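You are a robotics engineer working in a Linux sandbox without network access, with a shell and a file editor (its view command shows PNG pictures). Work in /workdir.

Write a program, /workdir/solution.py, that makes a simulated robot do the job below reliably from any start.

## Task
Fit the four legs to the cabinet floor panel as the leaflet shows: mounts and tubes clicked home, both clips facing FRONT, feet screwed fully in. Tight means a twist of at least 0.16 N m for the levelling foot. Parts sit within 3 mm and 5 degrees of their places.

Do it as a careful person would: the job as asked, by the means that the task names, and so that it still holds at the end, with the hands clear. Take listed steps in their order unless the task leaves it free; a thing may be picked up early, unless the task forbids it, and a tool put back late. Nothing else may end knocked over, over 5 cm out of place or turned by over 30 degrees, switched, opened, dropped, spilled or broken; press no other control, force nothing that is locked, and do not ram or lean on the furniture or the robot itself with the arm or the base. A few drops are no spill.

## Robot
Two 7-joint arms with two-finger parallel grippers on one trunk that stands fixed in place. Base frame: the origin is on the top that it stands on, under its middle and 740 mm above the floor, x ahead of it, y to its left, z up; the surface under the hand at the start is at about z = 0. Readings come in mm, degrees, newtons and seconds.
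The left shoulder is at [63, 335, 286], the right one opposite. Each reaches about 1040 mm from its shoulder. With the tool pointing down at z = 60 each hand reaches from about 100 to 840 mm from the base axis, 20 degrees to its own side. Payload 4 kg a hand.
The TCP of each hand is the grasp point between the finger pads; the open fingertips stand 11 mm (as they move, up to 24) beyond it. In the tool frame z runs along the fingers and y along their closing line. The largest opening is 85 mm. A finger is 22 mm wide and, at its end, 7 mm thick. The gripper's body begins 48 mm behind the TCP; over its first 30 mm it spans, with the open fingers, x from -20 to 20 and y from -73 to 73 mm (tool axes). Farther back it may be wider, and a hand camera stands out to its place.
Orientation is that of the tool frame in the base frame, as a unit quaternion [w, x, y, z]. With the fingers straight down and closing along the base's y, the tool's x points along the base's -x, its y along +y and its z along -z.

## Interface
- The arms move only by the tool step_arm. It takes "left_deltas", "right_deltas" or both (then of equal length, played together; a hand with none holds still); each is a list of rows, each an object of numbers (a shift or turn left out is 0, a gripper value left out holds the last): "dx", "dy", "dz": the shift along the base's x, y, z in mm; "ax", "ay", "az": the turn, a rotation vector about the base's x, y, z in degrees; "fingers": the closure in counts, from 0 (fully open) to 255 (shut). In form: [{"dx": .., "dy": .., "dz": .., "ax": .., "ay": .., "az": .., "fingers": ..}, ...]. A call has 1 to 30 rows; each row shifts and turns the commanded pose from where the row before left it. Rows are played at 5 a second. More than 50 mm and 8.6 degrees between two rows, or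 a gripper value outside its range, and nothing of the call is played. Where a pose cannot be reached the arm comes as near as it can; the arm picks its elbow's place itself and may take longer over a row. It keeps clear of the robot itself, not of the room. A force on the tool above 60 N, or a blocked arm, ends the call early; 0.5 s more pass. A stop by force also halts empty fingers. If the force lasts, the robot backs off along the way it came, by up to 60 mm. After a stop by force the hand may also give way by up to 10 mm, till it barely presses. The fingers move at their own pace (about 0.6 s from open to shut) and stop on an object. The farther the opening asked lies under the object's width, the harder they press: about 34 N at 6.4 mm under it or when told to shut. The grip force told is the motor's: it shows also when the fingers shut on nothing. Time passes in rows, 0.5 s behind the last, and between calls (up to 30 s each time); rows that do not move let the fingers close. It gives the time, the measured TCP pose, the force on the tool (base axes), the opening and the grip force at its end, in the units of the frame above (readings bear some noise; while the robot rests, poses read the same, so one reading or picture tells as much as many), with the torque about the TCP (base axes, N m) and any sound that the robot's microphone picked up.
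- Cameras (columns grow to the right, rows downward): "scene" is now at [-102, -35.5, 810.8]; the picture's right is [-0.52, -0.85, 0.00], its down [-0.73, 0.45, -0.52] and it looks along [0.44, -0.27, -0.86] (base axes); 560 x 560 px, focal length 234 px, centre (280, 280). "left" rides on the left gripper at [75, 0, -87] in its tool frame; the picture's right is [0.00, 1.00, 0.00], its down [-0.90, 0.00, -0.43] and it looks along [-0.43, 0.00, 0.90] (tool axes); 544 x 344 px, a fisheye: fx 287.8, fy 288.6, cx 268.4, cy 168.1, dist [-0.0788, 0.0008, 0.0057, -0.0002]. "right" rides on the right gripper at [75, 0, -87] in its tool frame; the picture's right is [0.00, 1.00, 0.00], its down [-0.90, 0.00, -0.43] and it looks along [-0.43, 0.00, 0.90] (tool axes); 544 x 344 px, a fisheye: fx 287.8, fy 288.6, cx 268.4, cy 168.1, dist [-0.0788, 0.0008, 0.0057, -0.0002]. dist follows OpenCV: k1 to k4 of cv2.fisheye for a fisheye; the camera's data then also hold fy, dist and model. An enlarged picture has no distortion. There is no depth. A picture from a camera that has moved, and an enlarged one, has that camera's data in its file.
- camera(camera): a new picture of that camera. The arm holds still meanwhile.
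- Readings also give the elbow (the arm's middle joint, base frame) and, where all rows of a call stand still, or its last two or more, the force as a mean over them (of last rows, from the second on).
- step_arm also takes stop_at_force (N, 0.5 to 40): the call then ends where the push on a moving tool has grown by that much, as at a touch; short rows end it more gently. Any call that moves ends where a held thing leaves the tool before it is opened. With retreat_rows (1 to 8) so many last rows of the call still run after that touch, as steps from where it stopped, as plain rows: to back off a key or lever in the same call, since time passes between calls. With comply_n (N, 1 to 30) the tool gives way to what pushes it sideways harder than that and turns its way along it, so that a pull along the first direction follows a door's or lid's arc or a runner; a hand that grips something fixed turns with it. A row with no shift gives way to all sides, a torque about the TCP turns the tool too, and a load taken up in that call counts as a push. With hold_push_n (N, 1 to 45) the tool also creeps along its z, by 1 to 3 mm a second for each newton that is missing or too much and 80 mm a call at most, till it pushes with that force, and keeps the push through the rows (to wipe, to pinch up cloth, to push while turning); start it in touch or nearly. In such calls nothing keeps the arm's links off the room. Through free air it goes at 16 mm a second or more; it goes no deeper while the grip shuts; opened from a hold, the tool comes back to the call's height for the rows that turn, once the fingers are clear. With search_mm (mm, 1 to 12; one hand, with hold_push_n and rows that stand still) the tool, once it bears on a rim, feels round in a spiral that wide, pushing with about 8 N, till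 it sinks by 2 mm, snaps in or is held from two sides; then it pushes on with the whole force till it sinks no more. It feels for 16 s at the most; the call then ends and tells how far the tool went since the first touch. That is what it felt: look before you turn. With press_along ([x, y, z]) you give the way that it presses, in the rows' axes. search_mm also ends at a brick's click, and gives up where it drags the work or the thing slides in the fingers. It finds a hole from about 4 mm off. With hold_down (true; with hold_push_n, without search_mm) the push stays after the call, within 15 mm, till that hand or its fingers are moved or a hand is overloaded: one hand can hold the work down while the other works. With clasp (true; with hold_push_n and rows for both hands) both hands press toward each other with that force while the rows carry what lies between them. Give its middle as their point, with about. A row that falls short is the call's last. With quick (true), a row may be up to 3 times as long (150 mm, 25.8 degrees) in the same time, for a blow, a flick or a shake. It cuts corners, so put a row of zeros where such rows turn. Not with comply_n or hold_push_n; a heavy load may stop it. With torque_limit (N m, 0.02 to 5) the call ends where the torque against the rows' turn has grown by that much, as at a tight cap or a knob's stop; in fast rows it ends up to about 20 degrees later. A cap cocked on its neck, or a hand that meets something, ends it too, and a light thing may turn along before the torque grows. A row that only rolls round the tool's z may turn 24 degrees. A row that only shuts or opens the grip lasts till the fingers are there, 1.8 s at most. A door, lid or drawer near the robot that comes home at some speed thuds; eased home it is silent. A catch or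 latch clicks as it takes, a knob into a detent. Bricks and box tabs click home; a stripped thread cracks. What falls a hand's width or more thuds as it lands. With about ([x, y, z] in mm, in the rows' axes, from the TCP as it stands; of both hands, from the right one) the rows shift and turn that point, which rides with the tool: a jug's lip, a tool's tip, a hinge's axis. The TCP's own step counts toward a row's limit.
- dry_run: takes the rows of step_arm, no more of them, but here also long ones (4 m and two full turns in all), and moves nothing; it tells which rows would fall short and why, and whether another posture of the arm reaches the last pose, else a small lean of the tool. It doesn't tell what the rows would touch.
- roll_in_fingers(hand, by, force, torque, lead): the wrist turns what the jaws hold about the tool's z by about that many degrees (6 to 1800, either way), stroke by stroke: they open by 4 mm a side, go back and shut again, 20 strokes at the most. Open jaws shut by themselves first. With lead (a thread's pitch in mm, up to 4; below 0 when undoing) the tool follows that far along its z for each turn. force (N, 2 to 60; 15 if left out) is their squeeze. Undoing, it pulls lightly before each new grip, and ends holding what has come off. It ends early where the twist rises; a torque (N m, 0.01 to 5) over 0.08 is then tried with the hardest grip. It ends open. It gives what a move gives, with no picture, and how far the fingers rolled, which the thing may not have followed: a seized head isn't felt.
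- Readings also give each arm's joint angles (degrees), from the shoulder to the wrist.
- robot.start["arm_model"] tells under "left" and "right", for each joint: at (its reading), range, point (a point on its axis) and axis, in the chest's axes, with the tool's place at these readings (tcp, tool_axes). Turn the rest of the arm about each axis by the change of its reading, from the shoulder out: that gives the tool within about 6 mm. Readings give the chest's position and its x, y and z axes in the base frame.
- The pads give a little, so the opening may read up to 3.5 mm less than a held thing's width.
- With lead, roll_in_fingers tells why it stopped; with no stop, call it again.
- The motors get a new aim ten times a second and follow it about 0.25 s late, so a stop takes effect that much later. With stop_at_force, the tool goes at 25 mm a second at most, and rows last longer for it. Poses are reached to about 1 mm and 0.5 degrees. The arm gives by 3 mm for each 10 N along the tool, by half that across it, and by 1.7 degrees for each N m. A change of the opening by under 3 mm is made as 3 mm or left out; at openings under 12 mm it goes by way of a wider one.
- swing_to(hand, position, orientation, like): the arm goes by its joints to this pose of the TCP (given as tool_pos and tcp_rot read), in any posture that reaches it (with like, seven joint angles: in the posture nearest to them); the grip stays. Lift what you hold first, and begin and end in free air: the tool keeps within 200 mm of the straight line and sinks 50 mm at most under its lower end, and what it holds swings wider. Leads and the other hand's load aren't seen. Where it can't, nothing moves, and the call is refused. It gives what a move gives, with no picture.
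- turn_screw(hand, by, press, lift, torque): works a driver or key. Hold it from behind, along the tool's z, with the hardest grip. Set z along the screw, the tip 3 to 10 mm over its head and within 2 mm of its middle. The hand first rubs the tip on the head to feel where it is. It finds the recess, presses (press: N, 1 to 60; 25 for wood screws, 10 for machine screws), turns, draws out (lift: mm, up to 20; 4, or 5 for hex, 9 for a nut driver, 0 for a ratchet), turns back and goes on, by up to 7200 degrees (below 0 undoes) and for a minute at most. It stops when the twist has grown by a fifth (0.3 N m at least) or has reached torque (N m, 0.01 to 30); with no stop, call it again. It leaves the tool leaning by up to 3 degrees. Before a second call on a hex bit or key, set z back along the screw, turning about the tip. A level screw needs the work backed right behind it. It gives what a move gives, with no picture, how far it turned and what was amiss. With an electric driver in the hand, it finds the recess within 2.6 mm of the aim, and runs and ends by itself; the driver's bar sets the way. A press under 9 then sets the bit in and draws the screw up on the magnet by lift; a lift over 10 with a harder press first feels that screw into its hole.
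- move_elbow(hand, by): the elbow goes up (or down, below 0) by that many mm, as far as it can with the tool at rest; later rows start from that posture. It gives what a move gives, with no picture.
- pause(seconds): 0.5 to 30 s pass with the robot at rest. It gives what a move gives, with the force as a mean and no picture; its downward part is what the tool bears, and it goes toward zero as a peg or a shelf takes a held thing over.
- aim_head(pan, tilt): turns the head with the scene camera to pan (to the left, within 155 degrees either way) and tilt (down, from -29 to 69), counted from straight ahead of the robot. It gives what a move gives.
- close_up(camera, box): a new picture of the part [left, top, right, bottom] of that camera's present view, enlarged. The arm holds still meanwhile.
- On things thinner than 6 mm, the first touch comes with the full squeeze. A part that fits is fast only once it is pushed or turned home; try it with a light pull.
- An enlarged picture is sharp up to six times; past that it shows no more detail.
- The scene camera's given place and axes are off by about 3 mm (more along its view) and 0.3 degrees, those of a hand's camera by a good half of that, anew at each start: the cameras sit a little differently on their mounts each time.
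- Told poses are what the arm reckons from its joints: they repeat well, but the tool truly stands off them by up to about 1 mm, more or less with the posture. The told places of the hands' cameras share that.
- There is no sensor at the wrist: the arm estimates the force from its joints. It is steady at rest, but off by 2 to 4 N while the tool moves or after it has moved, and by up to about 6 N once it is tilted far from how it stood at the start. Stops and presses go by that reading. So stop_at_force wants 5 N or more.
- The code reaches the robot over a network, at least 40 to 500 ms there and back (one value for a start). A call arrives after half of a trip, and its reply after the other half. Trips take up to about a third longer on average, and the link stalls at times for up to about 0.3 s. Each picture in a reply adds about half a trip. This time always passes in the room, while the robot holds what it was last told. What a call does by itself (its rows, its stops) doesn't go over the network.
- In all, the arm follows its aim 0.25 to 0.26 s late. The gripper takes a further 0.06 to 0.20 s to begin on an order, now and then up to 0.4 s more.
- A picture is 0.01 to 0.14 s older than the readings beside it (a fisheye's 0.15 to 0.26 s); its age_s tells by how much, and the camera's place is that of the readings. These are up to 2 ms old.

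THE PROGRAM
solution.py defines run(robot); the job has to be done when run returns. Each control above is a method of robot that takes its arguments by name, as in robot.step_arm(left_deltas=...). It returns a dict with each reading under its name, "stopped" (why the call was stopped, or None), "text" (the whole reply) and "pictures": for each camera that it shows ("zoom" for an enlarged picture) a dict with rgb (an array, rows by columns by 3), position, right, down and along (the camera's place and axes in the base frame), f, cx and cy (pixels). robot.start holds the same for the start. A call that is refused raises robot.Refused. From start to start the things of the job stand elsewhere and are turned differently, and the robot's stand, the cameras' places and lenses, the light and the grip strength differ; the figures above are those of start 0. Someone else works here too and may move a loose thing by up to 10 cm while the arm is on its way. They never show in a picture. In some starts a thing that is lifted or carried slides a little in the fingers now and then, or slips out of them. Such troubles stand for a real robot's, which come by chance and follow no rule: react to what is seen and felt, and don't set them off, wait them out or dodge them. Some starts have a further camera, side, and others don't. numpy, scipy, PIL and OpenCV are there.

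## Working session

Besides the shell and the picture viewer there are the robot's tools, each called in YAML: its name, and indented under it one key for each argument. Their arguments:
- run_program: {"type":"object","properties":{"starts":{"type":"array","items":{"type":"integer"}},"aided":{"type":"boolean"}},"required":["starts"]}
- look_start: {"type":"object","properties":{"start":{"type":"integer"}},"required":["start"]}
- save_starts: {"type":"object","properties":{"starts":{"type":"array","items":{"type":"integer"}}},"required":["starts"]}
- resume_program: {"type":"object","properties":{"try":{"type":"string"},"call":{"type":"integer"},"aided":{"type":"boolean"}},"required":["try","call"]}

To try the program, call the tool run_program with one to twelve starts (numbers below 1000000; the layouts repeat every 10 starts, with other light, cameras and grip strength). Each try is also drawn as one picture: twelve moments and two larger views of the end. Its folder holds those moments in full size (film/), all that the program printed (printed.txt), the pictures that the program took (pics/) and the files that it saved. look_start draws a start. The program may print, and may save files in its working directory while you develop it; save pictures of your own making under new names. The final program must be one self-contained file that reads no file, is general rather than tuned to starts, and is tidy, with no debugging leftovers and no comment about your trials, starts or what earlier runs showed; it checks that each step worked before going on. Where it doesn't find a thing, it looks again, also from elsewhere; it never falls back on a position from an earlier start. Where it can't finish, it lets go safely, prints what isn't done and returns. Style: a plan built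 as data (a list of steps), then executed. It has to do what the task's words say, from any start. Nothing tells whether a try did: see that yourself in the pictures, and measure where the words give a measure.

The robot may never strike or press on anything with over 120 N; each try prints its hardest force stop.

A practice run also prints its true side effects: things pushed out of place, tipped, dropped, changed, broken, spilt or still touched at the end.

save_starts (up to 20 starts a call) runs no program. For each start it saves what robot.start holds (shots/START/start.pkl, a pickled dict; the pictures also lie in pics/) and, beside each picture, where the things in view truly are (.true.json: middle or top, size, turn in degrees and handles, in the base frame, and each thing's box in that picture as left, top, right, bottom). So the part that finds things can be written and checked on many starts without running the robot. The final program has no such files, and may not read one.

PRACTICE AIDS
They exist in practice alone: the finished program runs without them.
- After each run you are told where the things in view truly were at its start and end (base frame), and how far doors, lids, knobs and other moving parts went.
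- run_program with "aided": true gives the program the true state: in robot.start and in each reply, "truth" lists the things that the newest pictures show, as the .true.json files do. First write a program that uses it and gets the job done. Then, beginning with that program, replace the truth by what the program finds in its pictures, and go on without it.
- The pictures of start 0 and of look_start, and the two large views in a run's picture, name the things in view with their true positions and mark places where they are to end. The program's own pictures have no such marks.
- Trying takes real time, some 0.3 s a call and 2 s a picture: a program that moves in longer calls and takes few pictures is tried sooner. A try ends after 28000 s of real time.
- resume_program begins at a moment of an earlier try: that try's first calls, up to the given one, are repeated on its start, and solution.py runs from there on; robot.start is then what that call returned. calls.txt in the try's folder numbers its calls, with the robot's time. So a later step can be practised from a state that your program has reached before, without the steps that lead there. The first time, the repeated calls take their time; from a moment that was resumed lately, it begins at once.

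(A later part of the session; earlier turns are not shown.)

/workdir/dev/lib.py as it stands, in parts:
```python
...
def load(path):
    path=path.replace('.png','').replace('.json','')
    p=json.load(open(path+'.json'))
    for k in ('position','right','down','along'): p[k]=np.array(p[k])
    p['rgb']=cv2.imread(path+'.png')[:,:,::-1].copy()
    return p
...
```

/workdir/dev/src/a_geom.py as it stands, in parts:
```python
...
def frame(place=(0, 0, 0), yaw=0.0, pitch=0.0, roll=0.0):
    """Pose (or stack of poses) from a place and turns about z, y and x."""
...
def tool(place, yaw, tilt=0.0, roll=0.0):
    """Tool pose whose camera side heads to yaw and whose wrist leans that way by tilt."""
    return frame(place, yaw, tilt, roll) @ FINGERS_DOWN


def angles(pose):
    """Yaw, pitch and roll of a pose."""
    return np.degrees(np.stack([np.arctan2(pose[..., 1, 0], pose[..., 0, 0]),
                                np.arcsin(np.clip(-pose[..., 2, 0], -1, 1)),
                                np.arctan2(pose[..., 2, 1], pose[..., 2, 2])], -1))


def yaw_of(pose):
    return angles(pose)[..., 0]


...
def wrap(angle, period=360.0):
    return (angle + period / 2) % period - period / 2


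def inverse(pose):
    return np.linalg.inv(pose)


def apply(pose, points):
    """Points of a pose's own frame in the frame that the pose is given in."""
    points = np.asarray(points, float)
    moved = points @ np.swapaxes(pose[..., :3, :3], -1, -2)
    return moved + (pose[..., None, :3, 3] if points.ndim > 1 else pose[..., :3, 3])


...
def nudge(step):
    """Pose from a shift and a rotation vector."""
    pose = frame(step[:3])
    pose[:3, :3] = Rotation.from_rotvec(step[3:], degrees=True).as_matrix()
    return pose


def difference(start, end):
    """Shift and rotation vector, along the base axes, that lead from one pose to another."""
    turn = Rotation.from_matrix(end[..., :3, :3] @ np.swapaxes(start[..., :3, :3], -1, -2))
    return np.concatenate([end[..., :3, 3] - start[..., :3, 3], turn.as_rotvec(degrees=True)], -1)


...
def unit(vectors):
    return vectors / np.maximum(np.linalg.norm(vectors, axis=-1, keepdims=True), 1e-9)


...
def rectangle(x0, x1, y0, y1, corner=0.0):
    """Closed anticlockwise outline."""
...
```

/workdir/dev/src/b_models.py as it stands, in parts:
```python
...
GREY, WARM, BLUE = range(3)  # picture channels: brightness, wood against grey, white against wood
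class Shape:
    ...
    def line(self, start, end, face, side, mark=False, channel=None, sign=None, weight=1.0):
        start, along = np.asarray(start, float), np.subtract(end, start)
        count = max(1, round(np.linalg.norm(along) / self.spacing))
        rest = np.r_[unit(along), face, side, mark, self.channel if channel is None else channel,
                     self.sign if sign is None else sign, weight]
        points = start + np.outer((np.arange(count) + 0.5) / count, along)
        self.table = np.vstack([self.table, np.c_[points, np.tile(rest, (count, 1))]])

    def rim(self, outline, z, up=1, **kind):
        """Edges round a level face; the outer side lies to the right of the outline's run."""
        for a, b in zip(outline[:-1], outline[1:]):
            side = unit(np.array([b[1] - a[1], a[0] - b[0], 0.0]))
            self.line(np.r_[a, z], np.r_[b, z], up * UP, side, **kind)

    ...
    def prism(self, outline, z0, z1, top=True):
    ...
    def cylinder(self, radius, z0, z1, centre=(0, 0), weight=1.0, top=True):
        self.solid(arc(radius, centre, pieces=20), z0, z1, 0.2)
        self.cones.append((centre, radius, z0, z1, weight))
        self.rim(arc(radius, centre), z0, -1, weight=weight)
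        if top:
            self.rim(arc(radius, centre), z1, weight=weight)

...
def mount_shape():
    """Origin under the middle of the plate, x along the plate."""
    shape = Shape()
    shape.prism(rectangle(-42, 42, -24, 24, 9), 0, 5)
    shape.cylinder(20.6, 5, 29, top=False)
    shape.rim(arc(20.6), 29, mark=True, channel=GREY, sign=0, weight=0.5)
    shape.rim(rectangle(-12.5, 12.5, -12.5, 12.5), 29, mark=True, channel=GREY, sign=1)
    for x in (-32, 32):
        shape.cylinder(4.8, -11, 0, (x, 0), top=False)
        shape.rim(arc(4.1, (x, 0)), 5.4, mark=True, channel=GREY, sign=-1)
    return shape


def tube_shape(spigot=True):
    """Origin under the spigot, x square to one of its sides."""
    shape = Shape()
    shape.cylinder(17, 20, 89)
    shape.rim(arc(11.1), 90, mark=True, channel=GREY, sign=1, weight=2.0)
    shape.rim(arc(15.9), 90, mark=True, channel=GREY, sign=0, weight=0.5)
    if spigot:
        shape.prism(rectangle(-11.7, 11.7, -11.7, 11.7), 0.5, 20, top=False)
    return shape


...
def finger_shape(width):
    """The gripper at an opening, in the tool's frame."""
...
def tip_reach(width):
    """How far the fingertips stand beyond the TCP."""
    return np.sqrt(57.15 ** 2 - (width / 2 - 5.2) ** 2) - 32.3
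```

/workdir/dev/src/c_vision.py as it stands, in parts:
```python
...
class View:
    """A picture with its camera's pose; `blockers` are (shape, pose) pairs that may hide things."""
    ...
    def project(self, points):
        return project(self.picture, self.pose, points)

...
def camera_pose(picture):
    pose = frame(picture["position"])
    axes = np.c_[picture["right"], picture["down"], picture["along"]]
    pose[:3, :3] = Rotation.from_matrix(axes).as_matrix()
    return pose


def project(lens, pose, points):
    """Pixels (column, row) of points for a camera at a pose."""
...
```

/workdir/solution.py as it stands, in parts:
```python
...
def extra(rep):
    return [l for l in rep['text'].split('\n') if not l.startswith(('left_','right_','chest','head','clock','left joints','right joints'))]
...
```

View /workdir/pics/m.png

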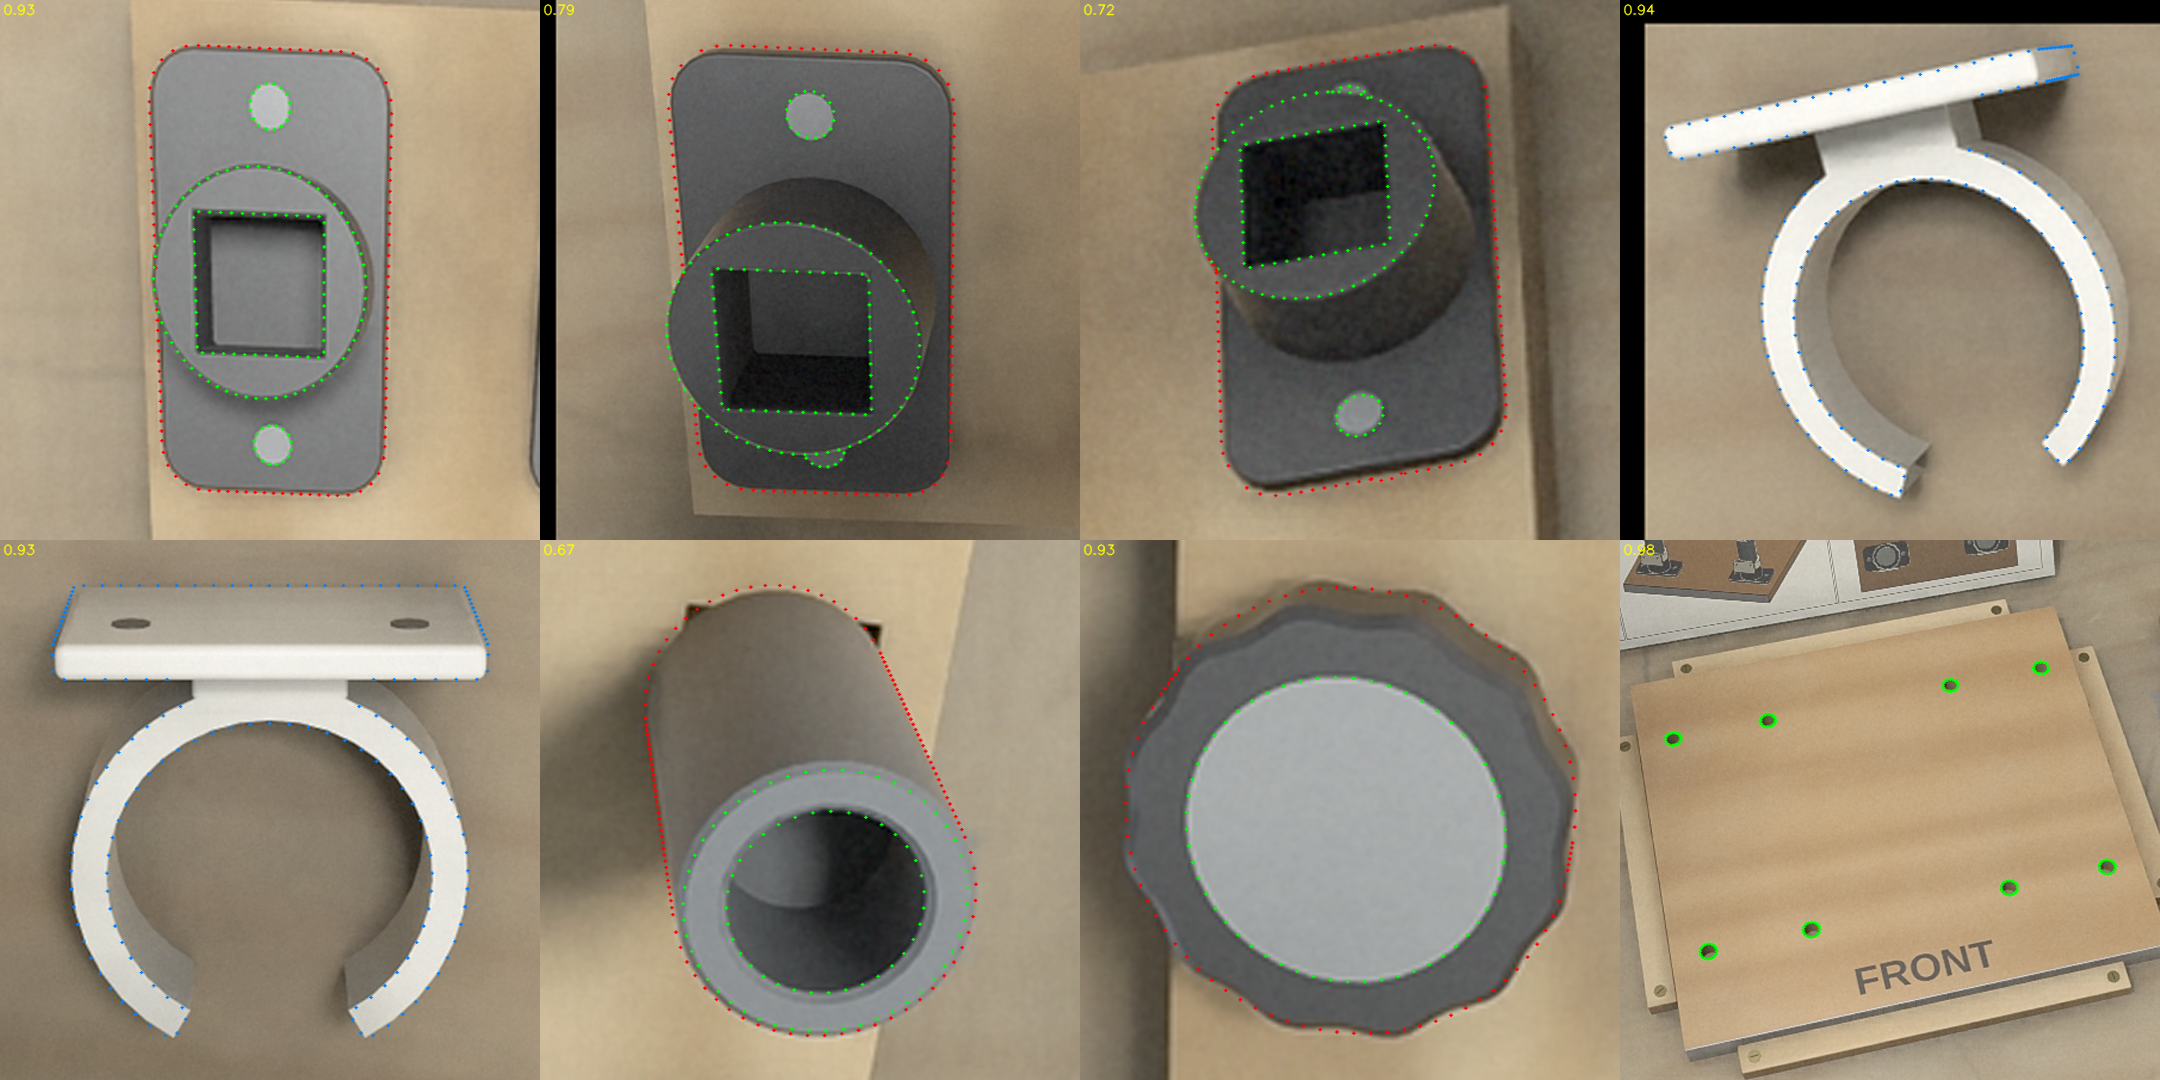

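```bash
cd /workdir/dev/src; python3 - <<'E'
s=open('b_models.py').read()
s=s.replace("shape.prism(rectangle(-42, 42, -24, 24, 9), 0, 5)","shape.prism(rectangle(-42, 42, -24, 24, 9), 1, 4.2)")
s=s.replace("shape.cylinder(20.6, 5, 29, top=False)","shape.cylinder(20.8, 4, 29, top=False)")
s=s.replace("shape.cylinder(4.8, -11, 0, (x, 0), top=False)","shape.cylinder(4.8, -11, 1, (x, 0), top=False)")
s=s.replace("""    shape.rim(arc(11.1), 90, mark=True, channel=GREY, sign=1, weight=2.0)
    shape.rim(arc(15.9), 90, mark=True, channel=GREY, sign=0, weight=0.5)
""","""    shape.rim(arc(12.2), 90, mark=True, channel=GREY, sign=1, weight=2.0)
    shape.rim(arc(15.8), 90, mark=True, channel=GREY, sign=0)
""")
open('b_models.py','w').write(s)
E
cat > d_arm.py <<'E'
# ---------------------------------------------------------------- moving

class Trouble(Exception):
    """A step did not work out; it may be tried anew."""


def block(pose, half_x, half_y, top, rounding=0.0):
    """An obstacle that stands on the table: a box, or with rounding alone a cylinder."""
    return [pose[0, 3], pose[1, 3], np.radians(yaw_of(pose)), half_x, half_y, rounding, top]


def hand_balls(width):
    """Balls (x, y, z, radius) in the tool's frame that fill the hand."""
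    balls = [(75, 0, -94, 23), (0, 0, -110, 42), (0, 0, -155, 44), (0, 0, -205, 48), (0, 0, -255, 48),
             (0, 0, -305, 50)]
    for side in (-1, 1):
        y = width / 2
        balls += [(x, side * (y + 3.5), tip_reach(width) - 4, 4) for x in (-7, 7)]
        balls += [(0, side * (y + 6), -2, 10), (0, side * (y + 14), -24, 15), (0, side * (y / 2 + 34), -56, 18),
                  (0, side * 22, -72, 22), (52, side * 22, -172, 27)]
    return np.array(balls, float)


def clearance(poses, balls, obstacles):
    """Least gap between the balls and the obstacles or the table, for each tool pose."""
    centres = apply(poses, balls[:, :3])[..., None, :]
    x, y, yaw, half_x, half_y, rounding, top = np.array(obstacles).T
    dx, dy = centres[..., 0] - x, centres[..., 1] - y
    along = np.maximum(abs(dx * np.cos(yaw) + dy * np.sin(yaw)) - half_x, 0)
    across = np.maximum(abs(dy * np.cos(yaw) - dx * np.sin(yaw)) - half_y, 0)
    gaps = np.hypot(np.maximum(np.hypot(along, across) - rounding, 0), np.maximum(centres[..., 2] - top, 0))
    return np.min(np.minimum(gaps.min(-1), centres[..., 0, 2]) - balls[:, 3], -1)


def straight(start, end, pieces=8):
    step = difference(start, end)
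    poses = [nudge(np.r_[0, 0, 0, share * step[3:]]) @ start for share in np.linspace(0, 1, pieces + 1)]
    poses = np.array(poses)
    poses[:, :3, 3] = np.linspace(start[:3, 3], end[:3, 3], pieces + 1)
    return poses


class Link:
    """The robot, its newest readings and all that it has heard."""

    def __init__(self, robot):
        self.robot, self.readings, self.sounds = robot, dict(robot.start), []

    def call(self, control, **arguments):
        try:
            reply = getattr(self.robot, control)(**arguments)
        except self.robot.Refused as refusal:
            raise Trouble(f"{control} was refused: {refusal}")
        self.readings.update(reply)
        self.sounds += [line for line in reply["text"].splitlines() if line.startswith("heard")]
        return reply

    def heard(self, word, since):
        return any(word in sound for sound in self.sounds[since:])

    def close_up(self, camera, lens, pose, points, least):
        """An enlarged picture that holds the points, as far as the camera sees them."""
        size = np.array(lens["rgb"].shape[1::-1])
        pixels = np.clip(project(lens, pose, points), 0, size)
        side = int(np.clip(np.ptp(pixels, axis=0).max() * 1.1, least, size.min()))
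        left, top = np.clip((pixels.min(0) + pixels.max(0) - side) / 2, 0, size - side).astype(int).tolist()
        return self.call("close_up", camera=camera, box=[left, top, left + side, top + side])["pictures"]["zoom"]


class Arm:
    def __init__(self, link, name):
        self.link, self.name = link, name
        model = link.readings["arm_model"][name]
        joints = np.array(model["point"] + [model["tcp"]])
        self.shoulder = np.r_[joints[0, :2], joints[1, 2]] + link.readings["chest position"]
        self.upper, self.fore, self.hand = np.linalg.norm(np.diff(joints[1::2], axis=0), axis=1)
        self.lens = link.readings["pictures"][name]
        self.mounting = inverse(self.pose) @ camera_pose(self.lens)
        self.correction, self.calibrated, self.parked = np.eye(4), False, False
        self.load = None  # shape and pose, in the tool's frame, of what the fingers hold

    def reading(self, what):
        return self.link.readings[f"{self.name}_{what}"]

    @property
    def pose(self):
        w, x, y, z = self.reading("tcp_rot")
        pose = frame(self.reading("tool_pos"))
        pose[:3, :3] = Rotation.from_quat([x, y, z, w]).as_matrix()
        return pose

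    @property
    def width(self):
        return float(np.clip(self.reading("width"), 0, 85))

    def polar(self, poses):
        """The wrist's bearing and distance from the shoulder, the TCP's height and the hand's turns."""
        wrist = poses[..., :3, 3] - self.hand * poses[..., :3, 2] - self.shoulder
        bearing = np.degrees(np.arctan2(wrist[..., 1], wrist[..., 0]))
        yaw, tilt, roll = np.moveaxis(angles(poses @ FINGERS_DOWN), -1, 0)
        return np.stack([bearing, np.hypot(wrist[..., 0], wrist[..., 1]), poses[..., 2, 3],
                         wrap(yaw - bearing), tilt, roll], -1)

    def from_polar(self, values):
        bearing, radius, height, twist, tilt, roll = np.moveaxis(np.asarray(values, float), -1, 0)
        poses = tool((0, 0, 0), bearing + twist, tilt, roll)
        out = np.stack([np.cos(np.radians(bearing)), np.sin(np.radians(bearing))], -1)
        poses[..., :2, 3] = self.shoulder[:2] + radius[..., None] * out + self.hand * poses[..., :2, 2]
        poses[..., 2, 3] = height
        return poses

    def strain(self, poses):
        """How near the arm is to its limits at each pose: 0 at ease, 1 at the bound."""
        wrist = poses[..., :3, 3] - self.hand * poses[..., :3, 2] - self.shoulder
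        span = np.linalg.norm(wrist, axis=-1)
        bend = np.degrees(np.arccos(np.clip((span ** 2 - self.upper ** 2 - self.fore ** 2)
                                            / (2 * self.upper * self.fore), -1, 1)))
        forearm = unit(wrist - self.elbow(wrist))
        flex = np.degrees(np.arccos(np.clip(np.sum(forearm * poses[..., :3, 2], -1), -1, 1)))
        bearing, radius, _, twist, _, _ = np.moveaxis(self.polar(poses), -1, 0)
        return np.max([0 * span, (bend - 125) / 17, (50 - bend) / 30, (flex - 90) / 20, (abs(twist) - 90) / 55,
                       (abs(bearing) - 120) / 35, (220 - radius) / 60], 0)

    def elbow(self, wrist):
        """The elbow's highest place, from the shoulder, for a wrist given from the shoulder."""
        span, way = np.linalg.norm(wrist, axis=-1, keepdims=True), unit(wrist)
        along = (span ** 2 + self.upper ** 2 - self.fore ** 2) / (2 * span)
        return along * way + np.sqrt(np.maximum(self.upper ** 2 - along ** 2, 0)) * unit(UP - way * way[..., 2:])

    def balls(self, width=None):
        balls = hand_balls(self.width if width is None else width)
        if self.load:
            corners = apply(self.load[1], self.load[0].corners[::3])
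            balls = np.vstack([balls, np.c_[corners, np.zeros(len(corners))]])
        return balls

    def play(self, steps, fingers=None, **options):
        """Plays rows of shifts and turns; returns why they were stopped, if they were."""
        rows = [dict(zip(("dx", "dy", "dz", "ax", "ay", "az"), map(float, step))) for step in steps]
        if fingers is not None:
            rows[0]["fingers"] = int(np.clip((85 - fingers) * 2.97, 0, 255)) if fingers else 255
        self.parked = False
        for first in range(0, len(rows), 30):
            reply = self.link.call("step_arm", **{f"{self.name}_deltas": rows[first:first + 30]}, **options)
            if reply["stopped"]:
                return reply["stopped"]
        return None

    def follow(self, path, mm=40.0, degrees=8.0, rest=1, **options):
        """Runs along a path of poses with an easy start and end."""
        steps = difference(path[:-1], path[1:])
        times = np.maximum(np.linalg.norm(steps[:, :3], axis=1) / mm, np.linalg.norm(steps[:, 3:], axis=1) / degrees)
        times = np.r_[0, np.cumsum(times + 1e-9)]
        pace = np.ones(int(np.ceil(times[-1] + (mm > 10))))
        pace[[0, -1]] = 0.5 if mm > 10 else 1.0
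        marks = np.cumsum(pace) / pace.sum() * times[-1]
        poses = [path[0]]
        for mark in np.interp(marks, times, np.arange(len(path))):
            index = min(int(mark), len(steps) - 1)
            pose = nudge(np.r_[0, 0, 0, (mark - index) * steps[index, 3:]]) @ path[index]
            pose[:3, 3] = path[index, :3, 3] + (mark - index) * steps[index, :3]
            poses.append(pose)
        poses = np.array(poses)
        return self.play(np.vstack([difference(poses[:-1], poses[1:]), np.zeros((rest, 6))]), **options)

    def move(self, goal, **options):
        return self.follow(straight(self.pose, goal, 1), **options)

    def off(self, goal):
        """How far the tool is from a pose: mm, a degree counting as much as it moves a point 60 mm out."""
        step = difference(self.pose, goal)
        return max(np.linalg.norm(step[:3]), np.linalg.norm(step[3:]))

    def settle(self, goal, within=0.45):
        for _ in range(3):
            if self.off(goal) > within:
                self.move(goal, rest=0)

    def grip(self, opening):
        """Opens the fingers to a width, or shuts them (0)."""
        self.play([np.zeros(6)], fingers=opening)

    def route(self, goal, obstacles, width=None):
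        """A path that rises as far as needed, swings about the shoulder and sinks to the goal."""
        start, balls = self.pose, self.balls(width)
        ends = self.polar(np.array([start, goal]))
        share = np.linspace(0, 1, 25)
        allowed = max(1.05, self.strain(np.array([start, goal])).max() + 0.05)
        floors = np.arange(ends[:, 2].min(), 420, 15)
        for floor, bulge in sorted(((f, b) for f in floors for b in (0, 50, -70, -140, -210)),
                                   key=lambda way: way[0] + abs(way[1]) / 2):
            values = ends[0] + np.outer(share, ends[1] - ends[0])
            values[:, 1] += bulge * np.sin(np.pi * share)
            values[:, 2] = np.maximum(values[:, 2], floor)
            swing = self.from_polar(values)
            if self.strain(swing).max() <= allowed and clearance(swing, balls, obstacles).min() >= 12:
                return np.concatenate([[start], swing, [goal]])
        raise Trouble(f"no free way for the {self.name} hand")

    def lift_elbow(self):
        wrist = self.pose[:3, 3] - self.hand * self.pose[:3, 2] - self.shoulder
        sag = self.shoulder[2] + self.elbow(wrist)[2] - self.reading("elbow")[2]
        if sag > 45:
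            self.link.call("move_elbow", hand=self.name, by=float(sag))

    def blockers(self, pose, load=True):
        found = [(finger_shape(self.width), pose)]
        return found + ([(self.load[0], pose @ self.load[1])] if self.load and load else [])

    def look(self, points=None, load=True):
        """A view from the hand's camera: the whole, or a close-up of the points."""
        if points is None:
            picture = self.link.call("camera", camera=self.name)["pictures"][self.name]
        else:
            picture = self.link.close_up(self.name, self.lens, self.pose @ self.mounting, points, 90)
        return View(picture, self.correction, self.blockers(self.pose, load))


E
cd /workdir; grep -n "pictures\|heard" -r runs/012_start2/printed.txt | head -3; head -30 runs/005_start2/calls.txt | cut -c1-200; cat runs/005_start2/pics/009_zoom.json; cat shots/2/pics/000_scene.true.json | head -c 900
```

```text
4:hold [295.1  14.8  48.3] [89.9  0.3 -0. ] F [-5.6, 5.9, 28.0] T [0.04, -0.09, 0.25] w 41.5 ['heard: snap'] ount(295,15,28|8-48)90/0 anel(370,-80,10|0-19)-90/0
54:twist [295.3  15.4  46.9] [87.2  0.4  0.6] F [-0.6, 1.2, 0.9] T [-0.04, 0.18, 0.99] w 41.5 ['heard: pop'] ount(295,16,28|8-48)89/0 anel(370,-79,10|0-19)-90/0
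1 2.2 s step_arm
2 4.1 s step_arm
3 6.3 s step_arm
4 7.6 s step_arm
5 8.8 s step_arm
6 9.8 s step_arm
7 9.9 s camera
8 10.1 s close_up
9 13.2 s step_arm
10 14.4 s step_arm
11 14.5 s camera
12 14.7 s close_up
13 15.6 s step_arm
14 17.9 s step_arm
15 19.5 s step_arm
16 19.6 s camera
17 19.8 s close_up
18 28.7 s step_arm
19 28.9 s camera
20 29.0 s close_up
21 30.9 s step_arm
22 32.5 s step_arm
23 33.8 s step_arm
24 33.9 s camera
25 34.0 s close_up
26 36.4 s step_arm
27 39.2 s step_arm
28 41.1 s step_arm
29 42.9 s step_arm
30 44.5 s step_arm
{"position": [299.9, 176.8, 216.9], "right": [0.0342, 0.9994, 0.0026], "down": [0.9014, -0.032, 0.4318], "along": [0.4316, -0.0124, -0.902], "f": 631.3, "cx": 276.1, "cy": 93.5, "age_s": 0.198}{"time_s": 0.0, "things": [{"name": "toe kick clip", "centre": [474.0, 140.0, 14.0], "size": [42.0, 46.0, 28.0], "yaw": -79.0, "tilt": 0, "foot_top_z": [0.0, 28.0], "box": [212, 265, 224, 277]}, {"name": "toe kick clip", "centre": [538.0, 238.0, 14.0], "size": [42.0, 46.0, 28.0], "yaw": -77.0, "tilt": 0, "foot_top_z": [0.0, 28.0], "box": [190, 258, 202, 269]}, {"name": "leg mount", "centre": [376.0, 174.0, 28.0], "size": [84.0, 48.0, 40.0], "yaw": -2.0, "tilt": 0, "foot_top_z": [8.0, 48.0], "box": [204, 280, 217, 299]}, {"name": "leg tube", "centre": [456.0, -325.0, 55.0], "size": [34.0, 34.0, 90.0], "yaw": -96.0, "tilt": 0, "foot_top_z": [10.0, 100.0], "box": [315, 238, 325, 254]}, {"name": "levelling foot", "centre": [589.0, -360.0, 22.0], "size": [52.0, 52.0, 44.0], "yaw": 108.0, "tilt": 0, "foot_top_z": [0.0, 45.0], "box": [312, 223, 322, 235]}, {"name": "leg mount", "centre": [379.0
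```

```bash
cd /workdir/dev; cat > build.sh <<'E'
#!/bin/bash
# build.sh [extra.py ...]: concatenates the sources and extras into solution.py
cd /workdir/dev
cat src/[a-y]_*.py "$@" > /workdir/solution.py
python3 -m py_compile /workdir/solution.py && wc -l /workdir/solution.py
E
chmod +x build.sh; cat > x_survey.py <<'E'
import time, json
np.set_printoptions(suppress=True,precision=1,linewidth=200)
def run(robot):
    t0=time.time()
    link=Link(robot); arms={n:Arm(link,n) for n in ('left','right')}
    seen={}
    def note():
        for t in link.readings.get('truth',[]): seen[t['name']+str(t['centre'])]=t
    def go(a,goal,top=270):
        ob=[block(frame((600,-200,0)),900,1500,top)]
        p=a.route(goal,ob); s=a.follow(p)
        print(a.name,a.polar(goal),'off',round(a.off(goal),1),s,a.reading('joint angles'),a.reading('elbow'),link.readings['clock'],round(time.time()-t0))
    note()
    L,R=arms['left'],arms['right']
    go(L,L.from_polar([45,300,330,0,0,0])); go(R,R.from_polar([-90,300,330,0,0,0]))
    sc=link.call('camera',camera='scene')['pictures']['scene']; note()
    for c in [(320,130),(320,-270),(320,-670)]:
        pts=np.array([[c[0]+x,c[1]+y,20] for x in (-300,300) for y in (-220,220)],float)
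        link.close_up('scene',sc,camera_pose(sc),pts,90); note()
    for b in (-85,-20,45):
        go(R,R.from_polar([b,340,310,90,-25,0])); R.look(); note()
        for box in ([0,0,344,344],[200,0,544,344]):
            link.call('close_up',camera='right',box=box); note()
    panel=[t for t in seen.values() if 'panel' in t['name']]
    json.dump(list(seen.values()),open('truth.json','w'))
    if not panel: print('no panel'); return
    P=frame(panel[0]['centre'][:2]+[19])
    legs=[P@frame((x,y,0)) for x in (-75,85) for y in (-95,95)]
    leg=min(legs,key=lambda l:abs(np.linalg.norm(l[:2,3]-R.shoulder[:2])-400))
    b=R.polar(tool(leg[:3,3],0))[0]
    lf=[t for t in seen.values() if t['name']=='leaflet']
    for tw,h in ((120,150),(40,90),(-40,150),(-120,90)):
        g=tool(np.r_[leg[:2,3],h],b+tw)
        ob=[block(P@frame((300,0,0)),100,300,270),block(P@frame((0,-260,0)),200,30,100)]
        s=R.follow(R.route(g,ob)); print(tw,R.off(g),s,R.reading('joint angles'),R.reading('elbow'),link.readings['clock'],round(time.time()-t0))
        R.look(apply(leg,[[x,y,0] for x in (-12,12) for y in (-45,45)]))
    print(link.readings['text'])
E
./build.sh x_survey.py
```

```text
697 /workdir/solution.py
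```

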